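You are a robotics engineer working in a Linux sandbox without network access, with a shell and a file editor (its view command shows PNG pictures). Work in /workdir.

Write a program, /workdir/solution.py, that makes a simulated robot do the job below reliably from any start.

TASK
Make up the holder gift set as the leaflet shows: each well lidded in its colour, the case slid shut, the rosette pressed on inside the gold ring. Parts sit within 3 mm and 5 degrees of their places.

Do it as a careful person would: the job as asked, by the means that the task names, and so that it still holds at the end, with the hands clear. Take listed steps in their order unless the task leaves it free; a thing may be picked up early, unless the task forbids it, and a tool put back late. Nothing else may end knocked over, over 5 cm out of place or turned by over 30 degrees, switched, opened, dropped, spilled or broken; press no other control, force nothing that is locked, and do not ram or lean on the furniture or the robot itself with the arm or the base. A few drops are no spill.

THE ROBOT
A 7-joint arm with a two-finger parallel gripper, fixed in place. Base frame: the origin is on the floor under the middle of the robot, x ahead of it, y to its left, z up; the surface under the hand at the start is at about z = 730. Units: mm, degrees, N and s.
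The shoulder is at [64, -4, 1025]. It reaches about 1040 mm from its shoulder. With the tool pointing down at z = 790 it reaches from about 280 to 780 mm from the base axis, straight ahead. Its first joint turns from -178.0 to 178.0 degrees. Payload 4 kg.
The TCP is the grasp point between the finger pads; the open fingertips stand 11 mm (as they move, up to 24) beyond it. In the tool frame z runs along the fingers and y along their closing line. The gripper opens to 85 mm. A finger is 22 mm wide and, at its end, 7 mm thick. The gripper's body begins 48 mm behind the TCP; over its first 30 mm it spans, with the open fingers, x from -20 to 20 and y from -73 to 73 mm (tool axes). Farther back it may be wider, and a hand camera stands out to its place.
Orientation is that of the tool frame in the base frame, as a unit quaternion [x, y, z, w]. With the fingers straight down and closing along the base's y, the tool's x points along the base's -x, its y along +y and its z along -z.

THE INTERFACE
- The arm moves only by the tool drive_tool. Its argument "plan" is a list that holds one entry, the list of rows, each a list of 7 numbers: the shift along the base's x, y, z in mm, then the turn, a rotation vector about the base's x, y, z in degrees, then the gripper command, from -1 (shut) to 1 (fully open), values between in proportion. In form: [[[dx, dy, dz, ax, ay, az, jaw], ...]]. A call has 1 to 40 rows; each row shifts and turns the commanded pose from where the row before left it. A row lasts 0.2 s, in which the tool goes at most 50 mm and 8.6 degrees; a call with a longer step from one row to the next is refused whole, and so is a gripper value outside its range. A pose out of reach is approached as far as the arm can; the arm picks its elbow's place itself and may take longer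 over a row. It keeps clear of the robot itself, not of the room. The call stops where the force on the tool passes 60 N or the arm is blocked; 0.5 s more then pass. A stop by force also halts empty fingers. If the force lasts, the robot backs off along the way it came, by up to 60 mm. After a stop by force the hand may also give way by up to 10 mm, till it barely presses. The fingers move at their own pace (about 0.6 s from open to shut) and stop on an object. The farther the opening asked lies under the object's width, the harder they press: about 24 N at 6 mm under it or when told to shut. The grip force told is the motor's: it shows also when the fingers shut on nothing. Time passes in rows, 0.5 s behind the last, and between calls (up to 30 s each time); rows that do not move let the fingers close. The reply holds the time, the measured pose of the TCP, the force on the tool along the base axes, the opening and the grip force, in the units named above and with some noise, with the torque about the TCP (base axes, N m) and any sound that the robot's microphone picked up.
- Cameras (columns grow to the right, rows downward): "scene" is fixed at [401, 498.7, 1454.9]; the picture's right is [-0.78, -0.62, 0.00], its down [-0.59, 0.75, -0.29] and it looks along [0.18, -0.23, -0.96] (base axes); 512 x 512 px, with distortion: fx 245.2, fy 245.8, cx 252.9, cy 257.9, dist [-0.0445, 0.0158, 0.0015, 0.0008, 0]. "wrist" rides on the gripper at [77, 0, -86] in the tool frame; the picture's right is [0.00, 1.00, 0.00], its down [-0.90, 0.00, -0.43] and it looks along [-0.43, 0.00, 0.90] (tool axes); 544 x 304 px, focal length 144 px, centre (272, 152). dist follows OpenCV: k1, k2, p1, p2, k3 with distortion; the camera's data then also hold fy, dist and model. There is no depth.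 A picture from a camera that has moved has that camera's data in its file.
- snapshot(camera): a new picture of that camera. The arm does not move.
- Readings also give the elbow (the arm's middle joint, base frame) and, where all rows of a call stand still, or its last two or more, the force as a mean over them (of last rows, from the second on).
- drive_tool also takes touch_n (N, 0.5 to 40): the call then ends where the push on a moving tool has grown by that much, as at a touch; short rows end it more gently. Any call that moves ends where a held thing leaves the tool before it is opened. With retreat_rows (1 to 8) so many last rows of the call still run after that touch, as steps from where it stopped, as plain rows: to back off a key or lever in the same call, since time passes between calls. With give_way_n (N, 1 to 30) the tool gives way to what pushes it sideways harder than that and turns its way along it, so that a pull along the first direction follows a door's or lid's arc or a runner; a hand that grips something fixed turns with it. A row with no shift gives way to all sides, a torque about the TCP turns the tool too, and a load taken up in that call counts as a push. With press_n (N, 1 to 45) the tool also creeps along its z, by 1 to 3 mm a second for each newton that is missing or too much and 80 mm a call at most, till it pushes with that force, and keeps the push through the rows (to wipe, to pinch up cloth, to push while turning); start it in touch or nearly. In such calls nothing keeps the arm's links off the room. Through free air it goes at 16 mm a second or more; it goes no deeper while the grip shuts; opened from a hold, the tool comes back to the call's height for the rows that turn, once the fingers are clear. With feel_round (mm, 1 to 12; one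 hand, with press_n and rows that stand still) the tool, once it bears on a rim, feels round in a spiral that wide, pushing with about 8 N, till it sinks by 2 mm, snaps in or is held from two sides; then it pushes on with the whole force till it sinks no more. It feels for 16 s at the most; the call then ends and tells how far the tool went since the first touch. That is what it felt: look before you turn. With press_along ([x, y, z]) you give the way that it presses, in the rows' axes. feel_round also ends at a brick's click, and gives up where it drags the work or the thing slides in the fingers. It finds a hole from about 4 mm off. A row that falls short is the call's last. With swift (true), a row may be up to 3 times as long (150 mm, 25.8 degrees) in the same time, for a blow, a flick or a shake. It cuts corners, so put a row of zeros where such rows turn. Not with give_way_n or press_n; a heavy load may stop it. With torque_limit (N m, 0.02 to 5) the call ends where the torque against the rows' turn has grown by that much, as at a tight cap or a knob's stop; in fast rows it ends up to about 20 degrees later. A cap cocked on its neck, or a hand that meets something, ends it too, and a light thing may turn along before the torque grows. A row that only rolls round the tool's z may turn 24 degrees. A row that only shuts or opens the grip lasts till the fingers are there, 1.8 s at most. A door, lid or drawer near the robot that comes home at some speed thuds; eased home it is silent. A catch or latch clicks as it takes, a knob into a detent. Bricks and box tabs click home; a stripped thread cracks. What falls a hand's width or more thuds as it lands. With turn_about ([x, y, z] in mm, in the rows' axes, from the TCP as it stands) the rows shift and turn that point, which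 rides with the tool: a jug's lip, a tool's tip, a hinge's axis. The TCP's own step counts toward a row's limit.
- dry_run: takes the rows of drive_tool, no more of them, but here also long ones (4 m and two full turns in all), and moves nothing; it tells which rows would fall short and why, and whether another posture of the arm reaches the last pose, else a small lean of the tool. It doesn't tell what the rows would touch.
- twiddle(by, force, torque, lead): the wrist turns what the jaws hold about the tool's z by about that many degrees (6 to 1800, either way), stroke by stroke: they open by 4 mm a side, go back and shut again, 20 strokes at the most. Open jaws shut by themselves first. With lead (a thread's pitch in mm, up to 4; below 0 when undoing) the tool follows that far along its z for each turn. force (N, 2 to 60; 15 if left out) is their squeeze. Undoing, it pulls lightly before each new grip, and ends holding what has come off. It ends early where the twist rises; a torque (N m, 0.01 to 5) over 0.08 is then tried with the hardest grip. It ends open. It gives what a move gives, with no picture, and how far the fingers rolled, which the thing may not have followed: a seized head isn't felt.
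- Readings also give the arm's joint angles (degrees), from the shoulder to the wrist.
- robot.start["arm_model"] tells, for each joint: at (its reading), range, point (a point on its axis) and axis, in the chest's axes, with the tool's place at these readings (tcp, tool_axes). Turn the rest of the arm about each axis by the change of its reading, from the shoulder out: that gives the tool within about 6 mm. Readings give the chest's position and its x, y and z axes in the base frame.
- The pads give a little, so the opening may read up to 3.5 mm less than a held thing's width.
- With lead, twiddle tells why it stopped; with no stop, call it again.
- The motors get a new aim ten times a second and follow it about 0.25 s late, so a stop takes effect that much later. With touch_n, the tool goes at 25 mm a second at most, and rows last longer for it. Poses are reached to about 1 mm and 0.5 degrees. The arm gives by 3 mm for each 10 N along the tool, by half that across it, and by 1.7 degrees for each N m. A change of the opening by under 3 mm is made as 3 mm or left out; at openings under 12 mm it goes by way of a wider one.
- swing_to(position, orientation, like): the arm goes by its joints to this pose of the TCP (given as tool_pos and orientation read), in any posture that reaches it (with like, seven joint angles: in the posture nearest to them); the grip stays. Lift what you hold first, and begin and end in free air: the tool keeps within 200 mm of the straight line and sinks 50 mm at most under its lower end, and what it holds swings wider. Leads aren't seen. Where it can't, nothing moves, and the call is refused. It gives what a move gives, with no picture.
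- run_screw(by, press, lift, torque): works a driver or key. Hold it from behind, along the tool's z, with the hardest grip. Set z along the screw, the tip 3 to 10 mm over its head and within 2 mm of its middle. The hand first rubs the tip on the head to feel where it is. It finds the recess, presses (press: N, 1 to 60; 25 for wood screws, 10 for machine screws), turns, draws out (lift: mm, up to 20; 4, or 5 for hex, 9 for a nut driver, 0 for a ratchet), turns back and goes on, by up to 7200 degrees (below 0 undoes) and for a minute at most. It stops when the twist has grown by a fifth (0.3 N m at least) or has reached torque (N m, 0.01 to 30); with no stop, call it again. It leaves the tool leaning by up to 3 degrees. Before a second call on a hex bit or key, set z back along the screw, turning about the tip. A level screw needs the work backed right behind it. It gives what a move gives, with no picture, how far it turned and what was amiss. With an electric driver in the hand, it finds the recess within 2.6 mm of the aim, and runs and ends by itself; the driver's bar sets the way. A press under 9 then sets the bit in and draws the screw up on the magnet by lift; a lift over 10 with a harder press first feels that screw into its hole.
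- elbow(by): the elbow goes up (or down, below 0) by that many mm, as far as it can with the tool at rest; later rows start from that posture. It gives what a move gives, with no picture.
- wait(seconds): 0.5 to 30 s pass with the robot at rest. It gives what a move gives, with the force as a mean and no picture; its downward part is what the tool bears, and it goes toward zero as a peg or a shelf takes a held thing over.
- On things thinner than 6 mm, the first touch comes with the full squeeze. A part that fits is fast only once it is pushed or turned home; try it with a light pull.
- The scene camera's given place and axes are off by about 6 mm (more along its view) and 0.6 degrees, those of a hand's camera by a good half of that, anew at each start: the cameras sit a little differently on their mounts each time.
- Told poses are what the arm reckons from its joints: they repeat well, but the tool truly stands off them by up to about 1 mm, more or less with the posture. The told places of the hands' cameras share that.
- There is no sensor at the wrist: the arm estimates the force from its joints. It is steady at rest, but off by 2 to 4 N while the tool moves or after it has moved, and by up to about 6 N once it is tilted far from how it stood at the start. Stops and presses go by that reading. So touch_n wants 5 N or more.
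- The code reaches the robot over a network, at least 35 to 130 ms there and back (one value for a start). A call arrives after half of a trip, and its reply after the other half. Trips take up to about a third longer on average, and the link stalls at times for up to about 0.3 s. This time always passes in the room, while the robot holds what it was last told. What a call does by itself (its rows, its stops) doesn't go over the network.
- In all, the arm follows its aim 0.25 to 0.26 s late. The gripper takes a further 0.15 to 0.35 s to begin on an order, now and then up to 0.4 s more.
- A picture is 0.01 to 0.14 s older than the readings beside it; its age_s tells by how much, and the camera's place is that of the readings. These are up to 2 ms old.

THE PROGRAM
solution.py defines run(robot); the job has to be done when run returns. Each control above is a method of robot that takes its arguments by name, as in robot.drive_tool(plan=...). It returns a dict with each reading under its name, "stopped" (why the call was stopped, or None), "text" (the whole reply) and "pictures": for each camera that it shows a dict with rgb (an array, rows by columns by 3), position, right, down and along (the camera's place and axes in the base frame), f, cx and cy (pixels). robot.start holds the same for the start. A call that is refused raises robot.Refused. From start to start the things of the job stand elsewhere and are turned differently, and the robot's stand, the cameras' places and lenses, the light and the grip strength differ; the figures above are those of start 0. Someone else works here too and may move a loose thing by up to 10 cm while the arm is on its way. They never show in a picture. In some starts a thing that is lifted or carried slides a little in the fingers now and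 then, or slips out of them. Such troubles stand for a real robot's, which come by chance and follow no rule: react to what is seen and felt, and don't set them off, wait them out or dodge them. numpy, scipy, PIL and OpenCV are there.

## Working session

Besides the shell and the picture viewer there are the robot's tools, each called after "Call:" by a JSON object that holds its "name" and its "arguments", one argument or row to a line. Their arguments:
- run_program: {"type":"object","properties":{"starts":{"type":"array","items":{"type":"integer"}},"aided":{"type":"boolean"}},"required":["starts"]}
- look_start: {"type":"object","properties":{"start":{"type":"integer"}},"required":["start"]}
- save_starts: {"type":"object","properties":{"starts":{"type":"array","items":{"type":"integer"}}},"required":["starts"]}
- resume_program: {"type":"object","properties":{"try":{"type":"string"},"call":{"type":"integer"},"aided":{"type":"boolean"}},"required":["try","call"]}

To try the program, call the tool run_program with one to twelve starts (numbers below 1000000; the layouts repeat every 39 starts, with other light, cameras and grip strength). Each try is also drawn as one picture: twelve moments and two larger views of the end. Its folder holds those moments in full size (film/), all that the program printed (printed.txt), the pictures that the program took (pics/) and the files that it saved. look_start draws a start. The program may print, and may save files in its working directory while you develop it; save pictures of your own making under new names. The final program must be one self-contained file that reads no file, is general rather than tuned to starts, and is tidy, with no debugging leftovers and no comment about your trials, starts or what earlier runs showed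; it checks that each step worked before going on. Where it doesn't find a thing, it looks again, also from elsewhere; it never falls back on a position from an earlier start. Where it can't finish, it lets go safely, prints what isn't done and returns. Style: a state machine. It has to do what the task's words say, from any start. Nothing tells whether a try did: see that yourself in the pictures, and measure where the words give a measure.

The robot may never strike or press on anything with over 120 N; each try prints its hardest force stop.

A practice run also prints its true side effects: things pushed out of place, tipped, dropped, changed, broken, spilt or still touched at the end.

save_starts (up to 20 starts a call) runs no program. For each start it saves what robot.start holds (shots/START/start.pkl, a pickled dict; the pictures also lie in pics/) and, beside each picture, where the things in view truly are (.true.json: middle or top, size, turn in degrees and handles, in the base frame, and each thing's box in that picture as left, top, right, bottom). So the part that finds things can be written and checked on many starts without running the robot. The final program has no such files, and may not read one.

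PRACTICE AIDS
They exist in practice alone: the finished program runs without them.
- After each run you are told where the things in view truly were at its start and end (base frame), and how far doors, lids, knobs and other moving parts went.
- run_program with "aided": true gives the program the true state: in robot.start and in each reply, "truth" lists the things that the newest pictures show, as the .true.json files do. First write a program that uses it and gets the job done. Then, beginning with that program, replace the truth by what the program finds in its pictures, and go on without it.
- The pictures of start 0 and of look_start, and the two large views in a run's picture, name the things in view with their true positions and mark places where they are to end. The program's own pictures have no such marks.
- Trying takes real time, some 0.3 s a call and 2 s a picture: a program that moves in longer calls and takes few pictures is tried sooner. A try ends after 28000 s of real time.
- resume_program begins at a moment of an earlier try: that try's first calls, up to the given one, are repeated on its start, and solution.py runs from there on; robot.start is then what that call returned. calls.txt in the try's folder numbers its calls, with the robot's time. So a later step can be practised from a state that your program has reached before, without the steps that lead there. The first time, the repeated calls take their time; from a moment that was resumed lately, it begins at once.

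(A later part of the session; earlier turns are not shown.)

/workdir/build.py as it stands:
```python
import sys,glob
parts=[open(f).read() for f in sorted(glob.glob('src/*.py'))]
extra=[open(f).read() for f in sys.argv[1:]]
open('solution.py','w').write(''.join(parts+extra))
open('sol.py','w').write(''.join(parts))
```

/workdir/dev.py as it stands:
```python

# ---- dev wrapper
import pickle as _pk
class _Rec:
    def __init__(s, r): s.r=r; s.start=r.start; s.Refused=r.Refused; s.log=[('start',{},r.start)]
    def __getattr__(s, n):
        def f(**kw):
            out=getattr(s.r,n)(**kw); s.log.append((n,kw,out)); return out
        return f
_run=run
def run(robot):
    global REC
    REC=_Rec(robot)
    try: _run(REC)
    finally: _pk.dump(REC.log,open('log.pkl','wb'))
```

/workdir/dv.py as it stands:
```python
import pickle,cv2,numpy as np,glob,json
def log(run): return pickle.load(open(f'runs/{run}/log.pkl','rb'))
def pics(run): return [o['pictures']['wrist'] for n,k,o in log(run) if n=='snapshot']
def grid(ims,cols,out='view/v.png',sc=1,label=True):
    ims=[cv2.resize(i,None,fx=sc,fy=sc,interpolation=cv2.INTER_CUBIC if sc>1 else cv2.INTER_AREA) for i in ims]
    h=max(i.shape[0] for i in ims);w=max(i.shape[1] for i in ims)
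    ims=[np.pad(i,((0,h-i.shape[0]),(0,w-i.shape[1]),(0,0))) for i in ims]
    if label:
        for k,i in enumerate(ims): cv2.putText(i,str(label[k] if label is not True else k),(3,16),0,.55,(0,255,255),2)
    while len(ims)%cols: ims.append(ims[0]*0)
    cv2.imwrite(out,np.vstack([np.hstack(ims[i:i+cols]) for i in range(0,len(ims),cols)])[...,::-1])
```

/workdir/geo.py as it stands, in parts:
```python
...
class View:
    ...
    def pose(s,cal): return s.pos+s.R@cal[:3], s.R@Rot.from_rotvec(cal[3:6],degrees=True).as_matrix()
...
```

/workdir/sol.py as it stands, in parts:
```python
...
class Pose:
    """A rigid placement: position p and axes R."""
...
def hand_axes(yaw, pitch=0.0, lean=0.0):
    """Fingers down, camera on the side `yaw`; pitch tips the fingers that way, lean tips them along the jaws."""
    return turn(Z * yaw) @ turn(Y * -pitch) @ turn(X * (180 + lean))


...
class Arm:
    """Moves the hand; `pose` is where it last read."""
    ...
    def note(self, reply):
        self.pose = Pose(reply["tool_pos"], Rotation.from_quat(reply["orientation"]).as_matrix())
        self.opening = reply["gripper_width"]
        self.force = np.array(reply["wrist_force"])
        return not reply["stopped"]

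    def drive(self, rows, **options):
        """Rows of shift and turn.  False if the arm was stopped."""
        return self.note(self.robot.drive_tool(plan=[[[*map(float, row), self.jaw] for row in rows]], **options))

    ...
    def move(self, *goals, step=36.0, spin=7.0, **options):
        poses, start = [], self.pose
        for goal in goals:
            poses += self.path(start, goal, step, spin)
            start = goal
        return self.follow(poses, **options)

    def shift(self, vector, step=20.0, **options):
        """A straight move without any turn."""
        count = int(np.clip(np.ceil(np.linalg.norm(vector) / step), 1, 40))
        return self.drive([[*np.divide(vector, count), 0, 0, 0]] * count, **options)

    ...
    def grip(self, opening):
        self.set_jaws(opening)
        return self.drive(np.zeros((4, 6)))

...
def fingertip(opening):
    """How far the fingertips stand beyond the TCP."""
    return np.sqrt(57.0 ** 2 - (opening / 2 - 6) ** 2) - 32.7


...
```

```bash
cd /workdir; cat > exp4.py <<'E'

def run(robot):
    np.set_printoptions(suppress=True,precision=1)
    a=Arm(robot); a.grip(50)
    c=np.array([335.3,498.2,730.]); yaw0=a.pose.yaw
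    for yaw in (0,22.5):
      for h in (18,15,12,9,7,5,3,1):
        w=48; out=[]
        a.grip(w)
        while w>14:
            w-=3.1
            if w>44 or abs(a.pose.p[2]-fingertip(w)-730-h)>0.8: a.move(Pose(c+Z*(h+fingertip(w)),hand_axes(yaw0+yaw)),step=3)
            a.grip(w); o=REC.log[-1][2]
            if o['grasp_force']>0.8:
                print(yaw,h,'tip',round(a.pose.p[2]-fingertip(a.opening)-730,1),'asked',round(w,1),o['gripper_width'],o['grasp_force'],o['wrist_force']); break
      a.grip(50)
    r=robot.snapshot(camera='wrist'); print([t for t in r['truth'] if 'rosette' in t['name']])
E
python3 build.py exp4.py dev.py
```

```text
(no output)
```

Call:
{"name": "resume_program", "arguments": {
  "try": "010_start13",
  "call": 71,
  "aided": true
}}

```text
start 13: the program ran to its end; ended at 301 s after 156 calls; force stops 0; side effects: set rosette broken; picture: runs/012_start13/film.png
truly, at the start (base frame, mm): waxed holder block middle [264.0, 434.0, 746.0], turned 52.0 degrees; waxed holder block middle [296.0, 343.0, 746.0], turned 52.0 degrees; waxed holder block middle [386.0, 642.0, 746.0], turned 79.0 degrees; knobbed lid middle [355.0, 283.0, 743.0], turned -148.0 degrees; knobbed lid middle [388.0, 449.0, 743.0], turned 42.0 degrees; knobbed lid middle [485.0, 211.0, 743.0], turned -70.0 degrees; knobbed lid middle [186.0, 514.0, 743.0], turned 50.0 degrees; knobbed lid middle [469.0, 571.0, 743.0], turned 27.0 degrees; knobbed lid middle [753.0, 253.0, 743.0], turned -7.0 degrees; sliding fretwork lid middle [612.0, 33.0, 752.0], turned -45.0 degrees; stick-on rosette middle [335.0, 498.0, 740.0], turned -45.0 degrees; wooden collar middle [100.0, 554.0, 754.0], turned -49.0 degrees; presentation case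 middle [525.0, 356.0, 766.0], turned -45.0 degrees; narrow ribbon reel middle [59.0, 595.0, 763.0], turned 130.0 degrees
truly, at the end (base frame, mm): waxed holder block middle [264.0, 434.0, 746.0], turned 52.0 degrees; waxed holder block middle [296.0, 343.0, 746.0], turned 52.0 degrees; waxed holder block middle [386.0, 642.0, 746.0], turned 79.0 degrees; knobbed lid middle [355.0, 283.0, 743.0], turned -148.0 degrees; knobbed lid middle [388.0, 449.0, 743.0], turned 42.0 degrees; knobbed lid middle [485.0, 211.0, 743.0], turned -70.0 degrees; knobbed lid middle [186.0, 514.0, 743.0], turned 50.0 degrees; knobbed lid middle [469.0, 571.0, 743.0], turned 27.0 degrees; knobbed lid middle [753.0, 253.0, 743.0], turned -7.0 degrees; sliding fretwork lid middle [612.0, 33.0, 752.0], turned -45.0 degrees; stick-on rosette middle [335.0, 497.0, 740.0], turned -34.0 degrees; presentation case middle [525.0, 356.0, 766.0], turned -45.0 degrees; wooden collar middle [100.0, 554.0, 754.0], turned -49.0 degrees; narrow ribbon reel middle [59.0, 595.0, 763.0], turned 130.0 degrees; narrow ribbon reel middle [18.0, 636.0, 763.0], turned 130.0 degrees; narrow ribbon reel middle [-23.0, 677.0, 763.0], turned 130.0 degrees
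0 18 tip 18.2 asked 23.2 25.5 3.4 [-0.5, -1.5, 0.9]
0 15 tip 15.5 asked 26.3 27.5 3.3 [1.1, -2.0, 2.2]
0 12 tip 11.7 asked 29.4 30.8 3.2 [1.6, -3.2, 1.3]
0 9 tip 8.8 asked 32.5 33.5 2.4 [0.6, -0.9, 0.7]
0 7 tip 6.8 asked 32.5 34.8 3.0 [0.3, -1.6, 0.6]
0 5 tip 5.3 asked 35.6 36.5 1.2 [0.0, -1.8, 1.2]
0 3 tip 2.9 asked 35.6 37.5 3.4 [-0.2, -0.9, 1.0]
0 1 tip 1.3 asked 32.5 34.0 2.4 [1.6, -1.0, 0.6]
22.5 18 tip 17.9 asked 20.1 23.2 6.4 [-2.1, -2.6, 1.1]
22.5 15 tip 15.3 asked 23.2 25.2 2.6 [0.1, -1.9, 0.8]
22.5 12 tip 12.6 asked 26.3 27.5 1.5 [-0.7, -0.3, 0.7]
22.5 9 tip 9.3 asked 29.4 29.5 1.3 [2.0, -1.2, -0.1]
22.5 7 tip 6.9 asked 29.4 31.2 2.8 [2.0, -1.6, -1.0]
22.5 5 tip 5.5 asked 29.4 32.0 3.8 [0.1, -3.8, 1.0]
22.5 3 tip 3.3 asked 32.5 34.0 2.8 [-1.9, -3.0, 0.4]
22.5 1 tip 0.8 asked 32.5 34.0 2.8 [0.3, -0.6, -0.1]
[{'name': 'stick-on rosette', 'centre': [335.0, 497.0, 740.0], 'size': [44.0, 44.0, 21.0], 'yaw': -34.0, 'tilt': 0, 'foot_top_z': [730.0, 751.0]}]
```

```bash
cd /workdir; python3 -c "
from rp import *
L=log('012_start13')
for i,(n,k,o) in enumerate(L):
    if n=='snapshot' or not 40<i<85: continue
    print(i,np.round(np.sum(k.get('plan',[[[0]*7]])[0],0)[:3],1),round((k['plan'][0][0][6]+1)*42.5,1),o['tool_pos'],o['gripper_width'],o['grasp_force'],o['wrist_force'],o['stopped'],[l for l in o['text'].split('\n') if 'sound' in l or 'heard' in l])
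p=pics('012_start13')[-1]
grid([p['rgb'][90:230,200:340]],1,sc=5)
"
```

```text
41 [0. 0. 0.] 32.5 [335.8, 498.1, 762.1] 33.5 2.4 [0.6, -0.9, 0.7] None []
42 [0. 0. 0.] 48.0 [334.7, 498.5, 761.1] 48.0 0.1 [-0.3, 0.5, 0.4] None []
43 [ 0.6 -0.3 -2.2] 48.0 [335.5, 498.3, 758.6] 48.0 0.0 [0.0, -0.3, 0.0] None []
44 [0. 0. 0.] 44.9 [335.6, 498.0, 758.9] 45.2 0.1 [0.3, -0.9, -0.1] None []
45 [0. 0. 0.] 41.8 [335.4, 498.1, 759.7] 42.0 0.1 [0.3, -1.1, 0.4] None []
46 [0. 0. 0.] 38.7 [335.4, 498.1, 759.7] 39.2 0.1 [0.5, -1.2, 0.4] None []
47 [0. 0. 0.] 35.6 [335.4, 498.1, 759.7] 36.0 0.2 [0.3, -1.3, 0.4] None []
48 [0. 0. 0.] 32.5 [335.4, 498.0, 759.9] 34.8 3.0 [0.3, -1.6, 0.6] None []
49 [0. 0. 0.] 48.0 [335.2, 498.0, 759.1] 48.5 0.0 [-0.4, -1.0, 1.1] None []
50 [ 0.1  0.2 -2.2] 48.0 [335.5, 498.3, 757.1] 48.5 0.0 [-1.3, -1.8, 0.3] None []
51 [0. 0. 0.] 44.9 [335.3, 498.4, 757.2] 45.2 0.1 [-1.3, -1.8, 0.1] None []
52 [0. 0. 0.] 41.8 [335.3, 498.4, 757.2] 42.5 0.1 [-1.1, -1.6, 0.2] None []
53 [0. 0. 0.] 38.7 [335.3, 498.4, 757.2] 38.5 0.1 [-1.2, -1.9, 0.2] None []
54 [ 0.  -0.2  0.9] 38.7 [335.2, 498.0, 758.1] 38.5 0.1 [-0.9, -1.1, 0.9] None []
55 [0. 0. 0.] 35.6 [335.5, 497.8, 758.3] 36.5 1.2 [0.0, -1.8, 1.2] None []
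56 [0. 0. 0.] 48.0 [335.5, 497.8, 758.3] 48.0 0.0 [-1.4, -1.3, 0.5] None []
57 [-0.2  0.4 -3.4] 48.0 [335.7, 498.3, 754.8] 48.0 0.1 [-0.5, 0.2, 1.6] None []
58 [0. 0. 0.] 44.9 [335.5, 498.1, 754.5] 44.8 0.1 [-0.7, -0.2, 0.9] None []
59 [-0.2  0.1  0.8] 44.9 [335.3, 497.9, 755.5] 44.8 0.1 [-0.6, -0.2, 1.1] None []
60 [0. 0. 0.] 41.8 [335.4, 498.0, 755.6] 42.0 0.1 [-0.7, -0.4, 0.5] None []
61 [0. 0. 0.] 38.7 [335.3, 498.0, 755.6] 38.8 0.1 [-0.6, -0.2, 0.6] None []
62 [0. 0. 0.] 35.6 [335.5, 497.9, 755.8] 37.5 3.4 [-0.2, -0.9, 1.0] None []
63 [0. 0. 0.] 48.0 [334.8, 498.1, 755.5] 48.5 0.0 [-1.3, 0.3, -0.5] None []
64 [ 0.5  0.1 -2.6] 48.0 [335.0, 498.8, 752.4] 48.5 0.2 [-0.8, -0.5, -0.8] None []
65 [0. 0. 0.] 44.9 [335.1, 498.9, 752.5] 45.2 0.0 [-0.7, -0.2, -1.0] None []
66 [ 0.2 -0.7  0.8] 44.9 [335.9, 497.6, 752.8] 45.2 0.1 [1.1, -1.6, -0.5] None []
67 [0. 0. 0.] 41.8 [335.8, 497.9, 753.7] 42.5 0.2 [1.7, -1.5, -0.1] None []
68 [0. 0. 0.] 38.7 [335.5, 497.9, 753.1] 38.8 0.1 [0.8, -1.0, 0.5] stopped in row 4: the held thing left the tool; the commanded pose is now the measured one []
69 [-0.2  0.3  1. ] 38.7 [335.4, 497.7, 754.4] 38.8 0.0 [0.9, -0.9, 0.1] None []
70 [0. 0. 0.] 35.6 [335.4, 497.7, 754.4] 35.5 0.1 [1.7, -0.9, 0.1] None []
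71 [0. 0. 0.] 32.5 [335.4, 497.7, 754.5] 34.0 2.4 [1.6, -1.0, 0.6] None []
72 [0. 0. 0.] 50.0 [335.4, 497.7, 754.5] 49.5 0.0 [1.1, -0.1, -0.1] None []
73 [0. 0. 0.] 48.0 [335.4, 497.7, 754.5] 49.5 0.0 [1.0, 0.0, -0.1] None []
74 [-0.1  0.5 15.4] 48.0 [335.1, 498.6, 769.0] 49.5 0.0 [-0.7, -3.4, -1.2] None []
75 [0. 0. 0.] 44.9 [335.0, 498.6, 769.0] 44.8 0.1 [-0.8, -3.2, -1.3] None []
76 [ 0.3 -0.4  1.3] 44.9 [335.3, 498.4, 771.1] 44.8 0.0 [-1.3, -3.0, 0.5] None []
77 [0. 0. 0.] 41.8 [335.5, 498.3, 770.4] 41.5 0.1 [-1.1, -2.3, 0.4] None []
78 [0. 0. 0.] 38.7 [335.5, 498.3, 770.4] 38.8 0.0 [-1.3, -2.2, 0.2] None []
79 [0. 0. 0.] 35.6 [335.5, 498.4, 770.4] 35.5 0.1 [-1.4, -2.3, 0.3] None []
80 [-0.2 -0.2  1. ] 35.6 [335.8, 498.1, 771.8] 35.5 0.1 [-2.2, -2.4, 1.0] None []
81 [0. 0. 0.] 32.5 [335.7, 498.1, 771.7] 32.8 0.1 [-2.1, -2.5, 0.9] None []
82 [0. 0. 0.] 29.4 [335.7, 498.1, 771.7] 29.5 0.0 [-2.2, -2.4, 1.1] None []
83 [0. 0. 0.] 26.3 [335.7, 498.1, 771.7] 26.8 0.1 [-2.2, -2.5, 1.0] None []
84 [0. 0. 0.] 23.2 [335.8, 498.1, 771.8] 24.0 0.6 [-1.8, -2.6, 1.1] None []
```

View /workdir/view/v.png

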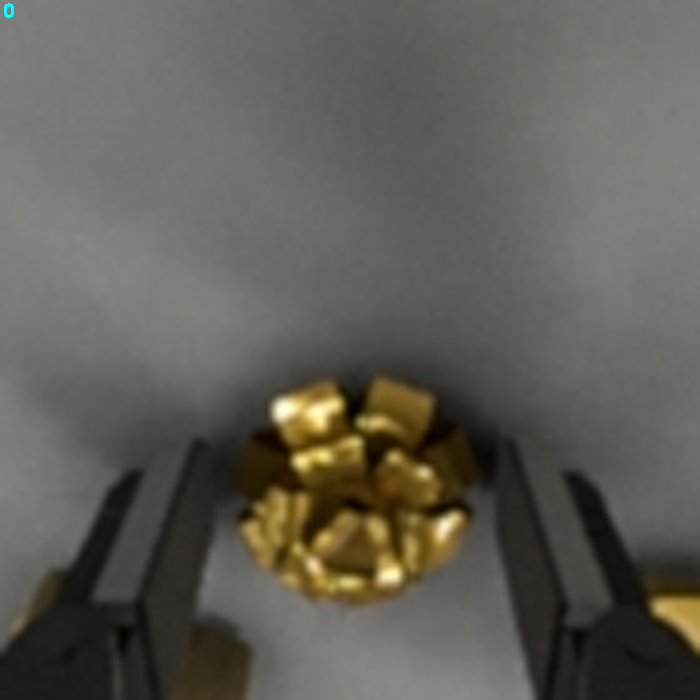

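```bash
cd /workdir; cat > exp4.py <<'E'

def run(robot):
    np.set_printoptions(suppress=True,precision=1)
    a=Arm(robot); a.grip(46)
    c=np.array([335.3,498.2,730.]); yaw0=a.pose.yaw
    def rep(tag):
        o=REC.log[-1][2]; r=robot.snapshot(camera='wrist'); t=[t for t in r['truth'] if 'rosette' in t['name']][0]
        print(tag,'tip',round(a.pose.p[2]-fingertip(a.opening)-730,1),o['gripper_width'],o['grasp_force'],o['wrist_force'],o['stopped'],t['centre'],t['size'],t['yaw'],t['tilt'])
    a.move(Pose(c+Z*(0.3+fingertip(36)),hand_axes(yaw0)),step=3); rep('down')
    for w in (42,38.8,35.6,32.5):
        a.grip(w); rep(w)
        if REC.log[-2][2]['grasp_force']>1.5: break
    for k in range(3): a.shift(Z*8,2); rep('up')
    robot.wait(seconds=10); rep('wait')
    a.shift(Z*-23,2); rep('down'); a.grip(50); a.shift(Z*40); rep('end')
E
python3 build.py exp4.py dev.py
```

```text
(no output)
```

Call:
{"name": "resume_program", "arguments": {
  "try": "010_start13",
  "call": 71,
  "aided": true
}}

```text
start 13: the program ran to its end; ended at 131 s after 24 calls; force stops 0; side effects: set rosette broken; picture: runs/013_start13/film.png
truly, at the start (base frame, mm): waxed holder block middle [264.0, 434.0, 746.0], turned 52.0 degrees; waxed holder block middle [296.0, 343.0, 746.0], turned 52.0 degrees; waxed holder block middle [386.0, 642.0, 746.0], turned 79.0 degrees; knobbed lid middle [355.0, 283.0, 743.0], turned -148.0 degrees; knobbed lid middle [388.0, 449.0, 743.0], turned 42.0 degrees; knobbed lid middle [485.0, 211.0, 743.0], turned -70.0 degrees; knobbed lid middle [186.0, 514.0, 743.0], turned 50.0 degrees; knobbed lid middle [469.0, 571.0, 743.0], turned 27.0 degrees; knobbed lid middle [753.0, 253.0, 743.0], turned -7.0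 degrees; sliding fretwork lid middle [612.0, 33.0, 752.0], turned -45.0 degrees; stick-on rosette middle [335.0, 498.0, 740.0], turned -45.0 degrees; wooden collar middle [100.0, 554.0, 754.0], turned -49.0 degrees; presentation case middle [525.0, 356.0, 766.0], turned -45.0 degrees; narrow ribbon reel middle [59.0, 595.0, 763.0], turned 130.0 degrees
truly, at the end (base frame, mm): waxed holder block middle [264.0, 434.0, 746.0], turned 52.0 degrees; waxed holder block middle [296.0, 343.0, 746.0], turned 52.0 degrees; waxed holder block middle [386.0, 642.0, 746.0], turned 79.0 degrees; knobbed lid middle [355.0, 283.0, 743.0], turned -148.0 degrees; knobbed lid middle [388.0, 449.0, 743.0], turned 42.0 degrees; knobbed lid middle [485.0, 211.0, 743.0], turned -70.0 degrees; knobbed lid middle [186.0, 514.0, 743.0], turned 50.0 degrees; knobbed lid middle [469.0, 571.0, 743.0], turned 27.0 degrees; knobbed lid middle [753.0, 253.0, 743.0], turned -7.0 degrees; sliding fretwork lid middle [612.0, 33.0, 752.0], turned -45.0 degrees; stick-on rosette middle [335.0, 498.0, 740.0], turned -48.0 degrees; presentation case middle [525.0, 356.0, 766.0], turned -45.0 degrees; wooden collar middle [100.0, 554.0, 754.0], turned -49.0 degrees; narrow ribbon reel middle [59.0, 595.0, 763.0], turned 130.0 degrees; narrow ribbon reel middle [18.0, 636.0, 763.0], turned 130.0 degrees; leaflet middle [739.0, 529.0, 863.0], turned -48.0 degrees
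down tip 2.2 46.5 0.0 [-0.5, 0.8, -1.8] None [335.0, 498.0, 740.0] [44.0, 44.0, 21.0] -45.0 0
42 tip 0.5 42.5 0.3 [-0.1, 0.2, -1.6] None [335.0, 498.0, 740.0] [44.0, 44.0, 21.0] -45.0 0
38.8 tip 0.7 40.5 0.0 [-1.0, -0.2, -1.4] stopped in row 4: the held thing left the tool; the commanded pose is now the measured one [335.0, 498.0, 740.0] [44.0, 44.0, 21.0] -45.0 0
35.6 tip 0.3 35.5 0.3 [-0.5, -1.2, -1.0] None [335.0, 498.0, 740.0] [44.0, 44.0, 21.0] -45.0 0
32.5 tip 0.2 34.5 4.4 [-0.5, -0.9, -0.9] None [335.0, 498.0, 740.0] [44.0, 44.0, 21.0] -45.0 0
up tip 6.4 32.5 0.1 [-1.3, -1.4, -1.7] stopped in row 4: the held thing left the tool; the commanded pose is now the measured one [335.0, 498.0, 740.0] [44.0, 44.0, 21.0] -48.0 0
up tip 15.0 32.5 0.1 [0.3, -0.8, -1.4] None [335.0, 498.0, 740.0] [44.0, 44.0, 21.0] -48.0 0
up tip 22.5 32.5 0.0 [-0.8, -0.8, -1.4] None [335.0, 498.0, 740.0] [44.0, 44.0, 21.0] -48.0 0
wait tip 22.5 32.5 0.1 [-1.0, -0.8, -1.4] None [335.0, 498.0, 740.0] [44.0, 44.0, 21.0] -48.0 0
down tip 1.4 33.2 1.3 [0.9, -0.8, 3.7] None [335.0, 498.0, 740.0] [44.0, 44.0, 21.0] -48.0 0
end tip 42.4 50.5 0.0 [0.0, -0.5, 0.2] None [335.0, 498.0, 740.0] [44.0, 44.0, 21.0] -48.0 0
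```

```bash
cd /workdir; cat > exp4.py <<'E'

def run(robot):
    np.set_printoptions(suppress=True,precision=1)
    a=Arm(robot); a.grip(46)
    c=np.array([335.3,498.2,730.]); yaw0=a.pose.yaw
    def rep(tag):
        o=[l for l in REC.log if l[0]!='snapshot'][-1][2]; r=robot.snapshot(camera='wrist'); t=[t for t in r['truth'] if 'rosette' in t['name']][0]
        print(tag,o['t'],'tip',round(a.pose.p[2]-fingertip(a.opening)-730,1),o['gripper_width'],o['grasp_force'],o['wrist_force'],(o['stopped'] or '')[:30],t['centre'],t['foot_top_z'],t['yaw'],t['tilt'])
    a.move(Pose(c+Z*(3+fingertip(36)),hand_axes(yaw0)),step=3); rep('down')
    a.grip(41); a.grip(34.5); rep('grip')
    a.note(robot.wait(seconds=3)); rep('wait')
    a.shift(Z*10,10); rep('up')
    for k in range(4): a.note(robot.wait(seconds=1)); rep('wait')
    a.shift(Z*-9,2); rep('down'); a.grip(50); a.shift(Z*40); rep('end')
E
python3 build.py exp4.py dev.py
```

```text
(no output)
```

Call:
{"name": "resume_program", "arguments": {
  "try": "010_start13",
  "call": 71,
  "aided": true
}}

```text
start 13: the program ran to its end; ended at 122 s after 23 calls; force stops 0; side effects: none; picture: runs/014_start13/film.png
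truly, at the start (base frame, mm): waxed holder block middle [264.0, 434.0, 746.0], turned 52.0 degrees; waxed holder block middle [296.0, 343.0, 746.0], turned 52.0 degrees; waxed holder block middle [386.0, 642.0, 746.0], turned 79.0 degrees; knobbed lid middle [355.0, 283.0, 743.0], turned -148.0 degrees; knobbed lid middle [388.0, 449.0, 743.0], turned 42.0 degrees; knobbed lid middle [485.0, 211.0, 743.0], turned -70.0 degrees; knobbed lid middle [186.0, 514.0, 743.0], turned 50.0 degrees; knobbed lid middle [469.0, 571.0, 743.0], turned 27.0 degrees; knobbed lid middle [753.0, 253.0, 743.0], turned -7.0 degrees; sliding fretwork lid middle [612.0, 33.0, 752.0], turned -45.0 degrees; stick-on rosette middle [335.0, 498.0, 740.0], turned -45.0 degrees; wooden collar middle [100.0, 554.0, 754.0], turned -49.0 degrees; presentation case middle [525.0, 356.0, 766.0], turned -45.0 degrees; narrow ribbon reel middle [59.0, 595.0, 763.0], turned 130.0 degrees
truly, at the end (base frame, mm): waxed holder block middle [264.0, 434.0, 746.0], turned 52.0 degrees; waxed holder block middle [296.0, 343.0, 746.0], turned 52.0 degrees; waxed holder block middle [386.0, 642.0, 746.0], turned 79.0 degrees; knobbed lid middle [355.0, 283.0, 743.0], turned -148.0 degrees; knobbed lid middle [388.0, 449.0, 743.0], turned 42.0 degrees; knobbed lid middle [485.0, 211.0, 743.0], turned -70.0 degrees; knobbed lid middle [186.0, 514.0, 743.0], turned 50.0 degrees; knobbed lid middle [469.0, 571.0, 743.0], turned 27.0 degrees; knobbed lid middle [753.0, 253.0, 743.0], turned -7.0 degrees; sliding fretwork lid middle [612.0, 33.0, 752.0], turned -45.0 degrees; stick-on rosette middle [335.0, 498.0, 740.0], turned -46.0 degrees; presentation case middle [525.0, 356.0, 766.0], turned -45.0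 degrees; wooden collar middle [100.0, 554.0, 754.0], turned -49.0 degrees; narrow ribbon reel middle [59.0, 595.0, 763.0], turned 130.0 degrees; narrow ribbon reel middle [18.0, 636.0, 763.0], turned 130.0 degrees; leaflet middle [739.0, 529.0, 863.0], turned -48.0 degrees
down 103.4 tip 4.4 46.5 0.0 [-0.6, 0.7, -2.0]  [335.0, 498.0, 740.0] [730.0, 751.0] -45.0 0
grip 106.7 tip 3.5 36.8 5.2 [0.7, -0.5, -0.8]  [335.0, 498.0, 740.0] [730.0, 751.0] -45.0 0
wait 110.3 tip 3.6 36.8 4.6 [0.9, -0.9, -0.2]  [335.0, 498.0, 740.0] [730.0, 751.0] -45.0 0
up 111.2 tip 12.4 34.5 0.2 [-0.2, -0.8, -0.8] stopped in row 1: the held thi [335.0, 498.0, 740.0] [730.0, 751.0] -46.0 0
wait 112.8 tip 12.4 34.5 0.1 [-0.1, -0.8, -0.8]  [335.0, 498.0, 740.0] [730.0, 751.0] -46.0 0
wait 114.5 tip 12.5 34.5 0.0 [-0.3, -0.8, -0.8]  [335.0, 498.0, 740.0] [730.0, 751.0] -46.0 0
wait 116.0 tip 12.5 34.5 0.1 [0.0, -0.8, -0.7]  [335.0, 498.0, 740.0] [730.0, 751.0] -46.0 0
wait 117.7 tip 12.4 34.5 0.0 [-0.4, -0.8, -0.7]  [335.0, 498.0, 740.0] [730.0, 751.0] -46.0 0
down 119.3 tip 5.3 35.5 1.9 [1.2, -0.9, 4.7]  [335.0, 498.0, 740.0] [730.0, 751.0] -46.0 0
end 121.8 tip 46.1 50.0 0.0 [0.4, -2.0, 0.1]  [335.0, 498.0, 740.0] [730.0, 751.0] -46.0 0
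```

```bash
cd /workdir; cat > exp4.py <<'E'

def run(robot):
    np.set_printoptions(suppress=True,precision=1)
    a=Arm(robot); a.grip(46)
    c=np.array([335.3,498.2,730.]); yaw0=a.pose.yaw
    def rep(tag):
        o=[l for l in REC.log if l[0]!='snapshot'][-1][2]; r=robot.snapshot(camera='wrist'); t=[t for t in r['truth'] if 'rosette' in t['name']][0]
        print(tag,o['t'],'tip',round(a.pose.p[2]-fingertip(a.opening)-730,1),o['gripper_width'],o['grasp_force'],o['wrist_force'],(o['stopped'] or '')[:30],t['centre'],t['foot_top_z'],t['yaw'],t['tilt'])
    a.move(Pose(c+Z*(3+fingertip(36)),hand_axes(yaw0)),step=3); rep('down')
    a.grip(41); a.grip(34.0); rep('grip')
    a.shift(a.pose.R[:,0]*8,2); rep('side')
    for k in range(7):
        a.shift(Z*1.05,1.1); rep('up')
    a.grip(50); a.shift(Z*40); rep('end')
E
python3 build.py exp4.py dev.py
```

```text
(no output)
```

Call:
{"name": "resume_program", "arguments": {
  "try": "010_start13",
  "call": 71,
  "aided": true
}}

```text
start 13: the program ran to its end; ended at 117 s after 25 calls; force stops 0; side effects: none; picture: runs/015_start13/film.png
truly, at the start (base frame, mm): waxed holder block middle [264.0, 434.0, 746.0], turned 52.0 degrees; waxed holder block middle [296.0, 343.0, 746.0], turned 52.0 degrees; waxed holder block middle [386.0, 642.0, 746.0], turned 79.0 degrees; knobbed lid middle [355.0, 283.0, 743.0], turned -148.0 degrees; knobbed lid middle [388.0, 449.0, 743.0], turned 42.0 degrees; knobbed lid middle [485.0, 211.0, 743.0], turned -70.0 degrees; knobbed lid middle [186.0, 514.0, 743.0], turned 50.0 degrees; knobbed lid middle [469.0, 571.0, 743.0], turned 27.0 degrees; knobbed lid middle [753.0, 253.0, 743.0], turned -7.0 degrees; sliding fretwork lid middle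 [612.0, 33.0, 752.0], turned -45.0 degrees; stick-on rosette middle [335.0, 498.0, 740.0], turned -45.0 degrees; wooden collar middle [100.0, 554.0, 754.0], turned -49.0 degrees; presentation case middle [525.0, 356.0, 766.0], turned -45.0 degrees; narrow ribbon reel middle [59.0, 595.0, 763.0], turned 130.0 degrees
truly, at the end (base frame, mm): waxed holder block middle [264.0, 434.0, 746.0], turned 52.0 degrees; waxed holder block middle [296.0, 343.0, 746.0], turned 52.0 degrees; waxed holder block middle [386.0, 642.0, 746.0], turned 79.0 degrees; knobbed lid middle [355.0, 283.0, 743.0], turned -148.0 degrees; knobbed lid middle [388.0, 449.0, 743.0], turned 42.0 degrees; knobbed lid middle [485.0, 211.0, 743.0], turned -70.0 degrees; knobbed lid middle [186.0, 514.0, 743.0], turned 50.0 degrees; knobbed lid middle [469.0, 571.0, 743.0], turned 27.0 degrees; knobbed lid middle [753.0, 253.0, 743.0], turned -7.0 degrees; sliding fretwork lid middle [612.0, 33.0, 752.0], turned -45.0 degrees; stick-on rosette middle [335.0, 498.0, 740.0], turned -45.0 degrees; presentation case middle [525.0, 356.0, 766.0], turned -45.0 degrees; wooden collar middle [100.0, 554.0, 754.0], turned -49.0 degrees; narrow ribbon reel middle [59.0, 595.0, 763.0], turned 130.0 degrees; narrow ribbon reel middle [18.0, 636.0, 763.0], turned 130.0 degrees; leaflet middle [739.0, 529.0, 863.0], turned -48.0 degrees
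down 103.4 tip 4.4 46.5 0.0 [-0.6, 0.7, -2.0]  [335.0, 498.0, 740.0] [730.0, 751.0] -45.0 0
grip 106.7 tip 3.5 36.8 5.2 [0.6, -0.6, -0.9]  [335.0, 498.0, 740.0] [730.0, 751.0] -45.0 0
side 108.1 tip 4.2 36.0 3.6 [-2.2, -3.7, 2.5]  [335.0, 498.0, 740.0] [730.0, 751.0] -45.0 0
up 109.0 tip 4.2 36.5 3.7 [-1.3, -2.1, -0.4]  [335.0, 498.0, 740.0] [730.0, 751.0] -45.0 0
up 109.8 tip 5.3 35.5 2.5 [-1.4, -1.4, -1.5]  [335.0, 498.0, 740.0] [730.0, 751.0] -45.0 0
up 110.8 tip 6.6 34.8 1.2 [-1.2, -1.1, -1.8] stopped in row 1: the held thi [335.0, 498.0, 740.0] [730.0, 751.0] -45.0 0
up 111.7 tip 7.6 34.5 0.0 [-1.3, -1.2, -1.8]  [335.0, 498.0, 740.0] [730.0, 751.0] -45.0 0
up 112.5 tip 8.6 34.5 0.0 [-1.0, -0.4, -1.7]  [335.0, 498.0, 740.0] [730.0, 751.0] -45.0 0
up 113.3 tip 9.6 34.5 0.0 [-0.4, 0.0, -2.3]  [335.0, 498.0, 740.0] [730.0, 751.0] -45.0 0
up 114.1 tip 10.7 34.5 0.0 [0.1, -0.1, -1.9]  [335.0, 498.0, 740.0] [730.0, 751.0] -45.0 0
end 116.9 tip 53.2 50.5 0.1 [-0.7, -0.9, 1.5]  [335.0, 498.0, 740.0] [730.0, 751.0] -45.0 0
```

```bash
cd /workdir
cat > exp4.py <<'E'

def run(robot):
    np.set_printoptions(suppress=True,precision=1)
    a=Arm(robot); a.grip(46)
    c=np.array([335.3,498.2,730.]); yaw0=a.pose.yaw
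    def rep(tag):
        o=[l for l in REC.log if l[0]!='snapshot'][-1][2]; r=robot.snapshot(camera='wrist'); t=[t for t in r['truth'] if 'rosette' in t['name']][0]
        print(tag,o['t'],o['tool_pos'],'tip',round(a.pose.p[2]-fingertip(a.opening)-730,1),o['gripper_width'],o['grasp_force'],o['wrist_force'],(o['stopped'] or '')[:30],t['centre'],t['foot_top_z'],t['yaw'],t['tilt'])
    a.move(Pose(c+Z*(4+fingertip(46)),hand_axes(yaw0)),step=3); rep('down')
    for k in range(5):
        a.shift(a.pose.R[:,1]*2,1.1); rep('side')
    a.grip(60); a.shift(Z*40); rep('end')
E
python3 build.py exp4.py dev.py
```

```text
(no output)
```

Call:
{"name": "resume_program", "arguments": {
  "try": "010_start13",
  "call": 71,
  "aided": true
}}

```text
start 13: the program ran to its end; ended at 111 s after 16 calls; force stops 0; side effects: none; picture: runs/016_start13/film.png
truly, at the start (base frame, mm): waxed holder block middle [264.0, 434.0, 746.0], turned 52.0 degrees; waxed holder block middle [296.0, 343.0, 746.0], turned 52.0 degrees; waxed holder block middle [386.0, 642.0, 746.0], turned 79.0 degrees; knobbed lid middle [355.0, 283.0, 743.0], turned -148.0 degrees; knobbed lid middle [388.0, 449.0, 743.0], turned 42.0 degrees; knobbed lid middle [485.0, 211.0, 743.0], turned -70.0 degrees; knobbed lid middle [186.0, 514.0, 743.0], turned 50.0 degrees; knobbed lid middle [469.0, 571.0, 743.0], turned 27.0 degrees; knobbed lid middle [753.0, 253.0, 743.0], turned -7.0 degrees; sliding fretwork lid middle [612.0, 33.0, 752.0], turned -45.0 degrees; stick-on rosette middle [335.0, 498.0, 740.0], turned -45.0 degrees; wooden collar middle [100.0, 554.0, 754.0], turned -49.0 degrees; presentation case middle [525.0, 356.0, 766.0], turned -45.0 degrees; narrow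 ribbon reel middle [59.0, 595.0, 763.0], turned 130.0 degrees
truly, at the end (base frame, mm): waxed holder block middle [264.0, 434.0, 746.0], turned 52.0 degrees; waxed holder block middle [296.0, 343.0, 746.0], turned 52.0 degrees; waxed holder block middle [386.0, 642.0, 746.0], turned 79.0 degrees; knobbed lid middle [388.0, 449.0, 743.0], turned 42.0 degrees; knobbed lid middle [485.0, 211.0, 743.0], turned -70.0 degrees; knobbed lid middle [186.0, 514.0, 743.0], turned 50.0 degrees; knobbed lid middle [469.0, 571.0, 743.0], turned 27.0 degrees; knobbed lid middle [753.0, 253.0, 743.0], turned -7.0 degrees; sliding fretwork lid middle [612.0, 33.0, 752.0], turned -45.0 degrees; stick-on rosette middle [340.0, 494.0, 740.0], turned -47.0 degrees; presentation case middle [525.0, 356.0, 766.0], turned -45.0 degrees; wooden collar middle [100.0, 554.0, 754.0], turned -49.0 degrees; narrow ribbon reel middle [59.0, 595.0, 763.0], turned 130.0 degrees; narrow ribbon reel middle [18.0, 636.0, 763.0], turned 130.0 degrees; leaflet middle [739.0, 529.0, 863.0], turned -48.0 degrees; narrow ribbon reel middle [-23.0, 677.0, 763.0], turned 130.0 degrees
down 103.4 [334.4, 498.2, 755.9] tip 4.3 46.5 0.0 [-0.3, 0.7, -2.1]  [335.0, 498.0, 740.0] [730.0, 751.0] -45.0 0
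side 104.4 [336.5, 496.9, 755.6] tip 4.0 46.5 0.1 [-0.5, 0.9, -1.7]  [335.0, 498.0, 740.0] [730.0, 751.0] -45.0 0
side 105.4 [338.6, 495.8, 755.6] tip 4.0 46.5 0.1 [-1.1, 1.0, -1.9]  [335.0, 498.0, 740.0] [730.0, 751.0] -45.0 0
side 106.4 [339.6, 495.3, 755.8] tip 4.2 46.5 0.7 [-3.1, 2.1, -1.7]  [335.0, 498.0, 740.0] [730.0, 751.0] -45.0 0
side 107.6 [342.4, 493.3, 755.8] tip 4.2 46.5 0.2 [0.9, -1.0, -0.5]  [340.0, 494.0, 740.0] [730.0, 751.0] -47.0 0
side 108.6 [343.4, 492.8, 756.0] tip 4.4 46.5 0.1 [0.6, -1.0, -0.9]  [340.0, 494.0, 740.0] [730.0, 751.0] -47.0 0
end 111.3 [343.8, 492.7, 795.3] tip 46.4 60.5 0.0 [0.7, -1.0, 0.3]  [340.0, 494.0, 740.0] [730.0, 751.0] -47.0 0
```

```bash
cd /workdir; cat > exp4.py <<'E'

def run(robot):
    np.set_printoptions(suppress=True,precision=1)
    a=Arm(robot); a.grip(46)
    c=np.array([335.3,498.2,730.]); yaw0=a.pose.yaw
    def rep(tag):
        o=[l for l in REC.log if l[0]!='snapshot'][-1][2]; r=robot.snapshot(camera='wrist'); t=[t for t in r['truth'] if 'rosette' in t['name']][0]
        print(tag,o['t'],o['tool_pos'],'tip',round(a.pose.p[2]-fingertip(a.opening)-730,1),o['gripper_width'],o['grasp_force'],o['wrist_force'],(o['stopped'] or '')[:30],t['centre'],t['foot_top_z'],t['yaw'],t['tilt'])
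        return t
    a.move(Pose(c+Z*(4+fingertip(46)),hand_axes(yaw0)),step=3); rep('down')
    a.shift(a.pose.R[:,1]*10,1.1); t=rep('side')
    c[:2]=t['centre'][:2]
    a.move(Pose(c+Z*(3.5+fingertip(36)),hand_axes(yaw0)),step=3); rep('centred')
    a.grip(41); a.grip(34.5); rep('grip')
    a.shift(Z*12,3); t=rep('up')
    for k in range(2): a.note(robot.wait(seconds=10)); rep('wait')
    a.shift(Z*-11,2); rep('down')
    a.grip(50); a.shift(Z*40); rep('end')
E
python3 build.py exp4.py dev.py
```

```text
(no output)
```

Call:
{"name": "resume_program", "arguments": {
  "try": "010_start13",
  "call": 71,
  "aided": true
}}

```text
start 13: the program ran to its end; ended at 138 s after 21 calls; force stops 0; side effects: none; picture: runs/017_start13/film.png
truly, at the start (base frame, mm): waxed holder block middle [264.0, 434.0, 746.0], turned 52.0 degrees; waxed holder block middle [296.0, 343.0, 746.0], turned 52.0 degrees; waxed holder block middle [386.0, 642.0, 746.0], turned 79.0 degrees; knobbed lid middle [355.0, 283.0, 743.0], turned -148.0 degrees; knobbed lid middle [388.0, 449.0, 743.0], turned 42.0 degrees; knobbed lid middle [485.0, 211.0, 743.0], turned -70.0 degrees; knobbed lid middle [186.0, 514.0, 743.0], turned 50.0 degrees; knobbed lid middle [469.0, 571.0, 743.0], turned 27.0 degrees; knobbed lid middle [753.0, 253.0, 743.0], turned -7.0 degrees; sliding fretwork lid middle [612.0, 33.0, 752.0], turned -45.0 degrees; stick-on rosette middle [335.0, 498.0, 740.0], turned -45.0 degrees; wooden collar middle [100.0, 554.0, 754.0], turned -49.0 degrees; presentation case middle [525.0, 356.0, 766.0], turned -45.0 degrees; narrow ribbon reel middle [59.0, 595.0, 763.0], turned 130.0 degrees
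truly, at the end (base frame, mm): waxed holder block middle [264.0, 434.0, 746.0], turned 52.0 degrees; waxed holder block middle [296.0, 343.0, 746.0], turned 52.0 degrees; waxed holder block middle [386.0, 642.0, 746.0], turned 79.0 degrees; knobbed lid middle [355.0, 283.0, 743.0], turned -148.0 degrees; knobbed lid middle [388.0, 449.0, 743.0], turned 42.0 degrees; knobbed lid middle [485.0, 211.0, 743.0], turned -70.0 degrees; knobbed lid middle [186.0, 514.0, 743.0], turned 50.0 degrees; knobbed lid middle [469.0, 571.0, 743.0], turned 27.0 degrees; knobbed lid middle [753.0, 253.0, 743.0], turned -7.0 degrees; sliding fretwork lid middle [612.0, 33.0, 752.0], turned -45.0 degrees; stick-on rosette middle [340.0, 495.0, 740.0], turned -47.0 degrees; presentation case middle [525.0, 356.0, 766.0], turned -45.0 degrees; wooden collar middle [100.0, 554.0, 754.0], turned -49.0 degrees; narrow ribbon reel middle [59.0, 595.0, 763.0], turned 130.0 degrees; narrow ribbon reel middle [18.0, 636.0, 763.0], turned 130.0 degrees; leaflet middle [739.0, 529.0, 863.0], turned -48.0 degrees
down 103.4 [334.4, 498.2, 755.9] tip 4.3 46.5 0.0 [-0.3, 0.7, -2.1]  [335.0, 498.0, 740.0] [730.0, 751.0] -45.0 0
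side 106.0 [343.8, 492.6, 755.7] tip 4.1 46.5 0.1 [-0.3, -0.7, -0.4]  [340.0, 495.0, 740.0] [730.0, 751.0] -46.0 0
centred 107.0 [339.7, 495.0, 756.6] tip 5.0 46.5 0.0 [0.2, -1.6, 0.5]  [340.0, 495.0, 740.0] [730.0, 751.0] -46.0 0
grip 110.5 [339.8, 495.0, 757.0] tip 4.0 36.5 4.8 [0.2, -1.5, 1.2]  [340.0, 495.0, 740.0] [730.0, 751.0] -46.0 0
up 111.6 [340.1, 494.9, 765.3] tip 12.1 34.5 0.1 [-0.3, -1.2, 0.0] stopped in row 4: the held thi [340.0, 495.0, 740.0] [730.0, 751.0] -47.0 0
wait 122.2 [340.1, 494.9, 765.3] tip 12.1 34.5 0.1 [-0.2, -1.1, 0.2]  [340.0, 495.0, 740.0] [730.0, 751.0] -47.0 0
wait 132.8 [340.1, 494.9, 765.3] tip 12.1 34.5 0.0 [-0.3, -1.2, 0.3]  [340.0, 495.0, 740.0] [730.0, 751.0] -47.0 0
down 134.6 [340.3, 495.8, 757.8] tip 4.8 36.0 3.3 [-0.5, -1.2, 6.3]  [340.0, 495.0, 740.0] [730.0, 751.0] -47.0 0
end 138.1 [340.1, 495.0, 795.1] tip 44.1 50.5 0.1 [1.4, 0.2, 0.5]  [340.0, 495.0, 740.0] [730.0, 751.0] -47.0 0
```

```bash
cd /workdir; cat > exp4.py <<'E'

def run(robot):
    np.set_printoptions(suppress=True,precision=1)
    a=Arm(robot); a.grip(46)
    c=np.array([335.3,498.2,730.]); yaw0=a.pose.yaw
    def rep(tag):
        o=[l for l in REC.log if l[0]!='snapshot'][-1][2]; r=robot.snapshot(camera='wrist'); t=[t for t in r['truth'] if 'rosette' in t['name']][0]
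        print(tag,o['t'],o['tool_pos'],'tip',round(a.pose.p[2]-fingertip(a.opening)-730,1),o['gripper_width'],o['grasp_force'],o['wrist_force'],(o['stopped'] or '')[:30],t['centre'],t['foot_top_z'],t['yaw'],t['tilt'])
        return t
    a.move(Pose(c+Z*(3+fingertip(36)),hand_axes(yaw0)),step=3)
    a.grip(41); a.grip(34.5); rep('grip')
    s=a.pose.R[:,1]
    a.drive([[*(s*2),0,0,0],[*(s*3+Z*1),0,0,0],[*(s*3+Z*1.5),0,0,0],[*(s*2+Z*2.5),0,0,0],[*(Z*5),0,0,0]]); rep('up')
    for k in range(2): a.note(robot.wait(seconds=10)); rep('wait')
    a.shift(Z*-9,2); rep('down')
    a.grip(50); a.shift(Z*40); rep('end')
E
python3 build.py exp4.py dev.py
```

```text
(no output)
```

Call:
{"name": "resume_program", "arguments": {
  "try": "010_start13",
  "call": 71,
  "aided": true
}}

```text
start 13: the program ran to its end; ended at 134 s after 16 calls; force stops 0; side effects: none; picture: runs/018_start13/film.png
truly, at the start (base frame, mm): waxed holder block middle [264.0, 434.0, 746.0], turned 52.0 degrees; waxed holder block middle [296.0, 343.0, 746.0], turned 52.0 degrees; waxed holder block middle [386.0, 642.0, 746.0], turned 79.0 degrees; knobbed lid middle [355.0, 283.0, 743.0], turned -148.0 degrees; knobbed lid middle [388.0, 449.0, 743.0], turned 42.0 degrees; knobbed lid middle [485.0, 211.0, 743.0], turned -70.0 degrees; knobbed lid middle [186.0, 514.0, 743.0], turned 50.0 degrees; knobbed lid middle [469.0, 571.0, 743.0], turned 27.0 degrees; knobbed lid middle [753.0, 253.0, 743.0], turned -7.0 degrees; sliding fretwork lid middle [612.0, 33.0, 752.0], turned -45.0 degrees; stick-on rosette middle [335.0, 498.0, 740.0], turned -45.0 degrees; wooden collar middle [100.0, 554.0, 754.0], turned -49.0 degrees; presentation case middle [525.0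, 356.0, 766.0], turned -45.0 degrees; narrow ribbon reel middle [59.0, 595.0, 763.0], turned 130.0 degrees
truly, at the end (base frame, mm): waxed holder block middle [264.0, 434.0, 746.0], turned 52.0 degrees; waxed holder block middle [296.0, 343.0, 746.0], turned 52.0 degrees; waxed holder block middle [386.0, 642.0, 746.0], turned 79.0 degrees; knobbed lid middle [355.0, 283.0, 743.0], turned -148.0 degrees; knobbed lid middle [388.0, 449.0, 743.0], turned 42.0 degrees; knobbed lid middle [485.0, 211.0, 743.0], turned -70.0 degrees; knobbed lid middle [186.0, 514.0, 743.0], turned 50.0 degrees; knobbed lid middle [469.0, 571.0, 743.0], turned 27.0 degrees; knobbed lid middle [753.0, 253.0, 743.0], turned -7.0 degrees; sliding fretwork lid middle [612.0, 33.0, 752.0], turned -45.0 degrees; stick-on rosette middle [343.0, 493.0, 740.0], turned -52.0 degrees; presentation case middle [525.0, 356.0, 766.0], turned -45.0 degrees; wooden collar middle [100.0, 554.0, 754.0], turned -49.0 degrees; narrow ribbon reel middle [59.0, 595.0, 763.0], turned 130.0 degrees; narrow ribbon reel middle [18.0, 636.0, 763.0], turned 130.0 degrees; leaflet middle [739.0, 529.0, 863.0], turned -48.0 degrees
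grip 106.9 [335.2, 497.7, 756.3] tip 3.4 36.8 5.2 [-0.3, -0.4, -0.8]  [335.0, 498.0, 740.0] [730.0, 751.0] -45.0 0
up 108.3 [344.1, 492.8, 763.7] tip 10.5 34.5 0.2 [-0.8, -1.3, -1.2] stopped in row 5: the held thi [343.0, 494.0, 740.0] [730.0, 751.0] -52.0 0
wait 118.9 [344.1, 492.8, 763.8] tip 10.6 34.5 0.0 [-1.2, -1.4, -1.3]  [343.0, 494.0, 740.0] [730.0, 751.0] -52.0 0
wait 129.5 [344.1, 492.8, 763.8] tip 10.6 34.5 0.1 [-1.0, -1.6, -1.2]  [343.0, 494.0, 740.0] [730.0, 751.0] -52.0 0
down 131.1 [343.9, 493.7, 757.0] tip 3.9 35.2 2.3 [-2.1, -2.2, 4.2]  [343.0, 493.0, 740.0] [730.0, 751.0] -52.0 0
end 133.7 [343.5, 493.0, 795.1] tip 44.1 50.0 0.0 [-0.3, -1.3, 0.7]  [343.0, 493.0, 740.0] [730.0, 751.0] -52.0 0
```

```bash
cd /workdir; cat > exp4.py <<'E'

def run(robot):
    np.set_printoptions(suppress=True,precision=1)
    a=Arm(robot); a.grip(46)
    c=np.array([335.3,498.2,730.]); yaw0=a.pose.yaw
    def rep(tag):
        o=[l for l in REC.log if l[0]!='snapshot'][-1][2]; r=robot.snapshot(camera='wrist'); t=[t for t in r['truth'] if 'rosette' in t['name']][0]
        print(tag,o['t'],'tip',round(a.pose.p[2]-fingertip(a.opening)-730,1),o['gripper_width'],o['grasp_force'],o['wrist_force'],(o['stopped'] or '')[:30],t['centre'],t['foot_top_z'],t['yaw'],t['tilt'])
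        return t
    for w in (32.5,31,29.5,28):
        a.grip(46)
        a.move(Pose(c+Z*(3+fingertip(34)),hand_axes(yaw0)),step=3)
        a.grip(41); a.grip(w); rep(w)
        a.shift(Z*14,4); t=rep('up')
        if t['foot_top_z'][0]>733: break
    for k in range(2): a.note(robot.wait(seconds=10)); rep('wait')
    a.shift(Z*-(t['foot_top_z'][0]-730.5),2); rep('down')
    a.grip(50); a.shift(Z*40); rep('end')
E
python3 build.py exp4.py dev.py
```

```text
(no output)
```

Call:
{"name": "resume_program", "arguments": {
  "try": "010_start13",
  "call": 71,
  "aided": true
}}

```text
start 13: the program ran to its end; ended at 152 s after 31 calls; force stops 0; side effects: set rosette broken; picture: runs/019_start13/film.png
truly, at the start (base frame, mm): waxed holder block middle [264.0, 434.0, 746.0], turned 52.0 degrees; waxed holder block middle [296.0, 343.0, 746.0], turned 52.0 degrees; waxed holder block middle [386.0, 642.0, 746.0], turned 79.0 degrees; knobbed lid middle [355.0, 283.0, 743.0], turned -148.0 degrees; knobbed lid middle [388.0, 449.0, 743.0], turned 42.0 degrees; knobbed lid middle [485.0, 211.0, 743.0], turned -70.0 degrees; knobbed lid middle [186.0, 514.0, 743.0], turned 50.0 degrees; knobbed lid middle [469.0, 571.0, 743.0], turned 27.0 degrees; knobbed lid middle [753.0, 253.0, 743.0], turned -7.0 degrees; sliding fretwork lid middle [612.0, 33.0, 752.0], turned -45.0 degrees; stick-on rosette middle [335.0, 498.0, 740.0], turned -45.0 degrees; wooden collar middle [100.0, 554.0, 754.0], turned -49.0 degrees; presentation case middle [525.0, 356.0, 766.0], turned -45.0 degrees; narrow ribbon reel middle [59.0, 595.0, 763.0], turned 130.0 degrees
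truly, at the end (base frame, mm): waxed holder block middle [264.0, 434.0, 746.0], turned 52.0 degrees; waxed holder block middle [296.0, 343.0, 746.0], turned 52.0 degrees; waxed holder block middle [386.0, 642.0, 746.0], turned 79.0 degrees; knobbed lid middle [355.0, 283.0, 743.0], turned -148.0 degrees; knobbed lid middle [388.0, 449.0, 743.0], turned 42.0 degrees; knobbed lid middle [485.0, 211.0, 743.0], turned -70.0 degrees; knobbed lid middle [186.0, 514.0, 743.0], turned 50.0 degrees; knobbed lid middle [469.0, 571.0, 743.0], turned 27.0 degrees; knobbed lid middle [753.0, 253.0, 743.0], turned -7.0 degrees; sliding fretwork lid middle [612.0, 33.0, 752.0], turned -45.0 degrees; stick-on rosette middle [335.0, 498.0, 740.0], turned -52.0 degrees; presentation case middle [525.0, 356.0, 766.0], turned -45.0 degrees; wooden collar middle [100.0, 554.0, 754.0], turned -49.0 degrees; narrow ribbon reel middle [59.0, 595.0, 763.0], turned 130.0 degrees; narrow ribbon reel middle [18.0, 636.0, 763.0], turned 130.0 degrees; leaflet middle [739.0, 529.0, 863.0], turned -48.0 degrees
32.5 108.2 tip 3.2 35.2 5.8 [0.8, -0.7, 1.2]  [335.0, 498.0, 740.0] [730.0, 751.0] -45.0 0
up 109.2 tip 12.6 32.5 0.2 [0.2, -0.9, 0.0] stopped in row 3: the held thi [335.0, 498.0, 740.0] [730.0, 751.0] -48.0 0
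31 116.1 tip 3.8 33.2 4.2 [0.8, -0.6, 3.4]  [335.0, 498.0, 740.0] [730.0, 751.0] -51.0 0
up 117.2 tip 14.0 31.2 0.1 [0.3, -0.4, 0.2] stopped in row 4: the held thi [335.0, 498.0, 740.0] [730.0, 751.0] -52.0 0
29.5 124.1 tip 3.2 32.5 6.4 [0.4, -1.9, 2.6]  [336.0, 498.0, 740.0] [730.0, 751.0] -52.0 0
up 125.5 tip 17.2 32.0 5.4 [0.5, -1.1, 0.4]  [336.0, 498.0, 754.0] [743.0, 764.0] -52.0 0
wait 136.1 tip 17.1 32.0 5.5 [0.5, -1.1, 0.2]  [336.0, 498.0, 754.0] [743.0, 764.0] -52.0 0
wait 146.7 tip 17.1 32.0 5.9 [0.5, -1.0, 0.3]  [336.0, 498.0, 754.0] [743.0, 764.0] -52.0 0
down 148.7 tip 4.4 32.0 5.7 [0.4, 0.0, 1.5]  [335.0, 498.0, 741.0] [731.0, 752.0] -52.0 0
end 151.5 tip 46.7 50.5 0.0 [0.3, -0.2, -0.4]  [335.0, 498.0, 740.0] [730.0, 751.0] -52.0 0
```

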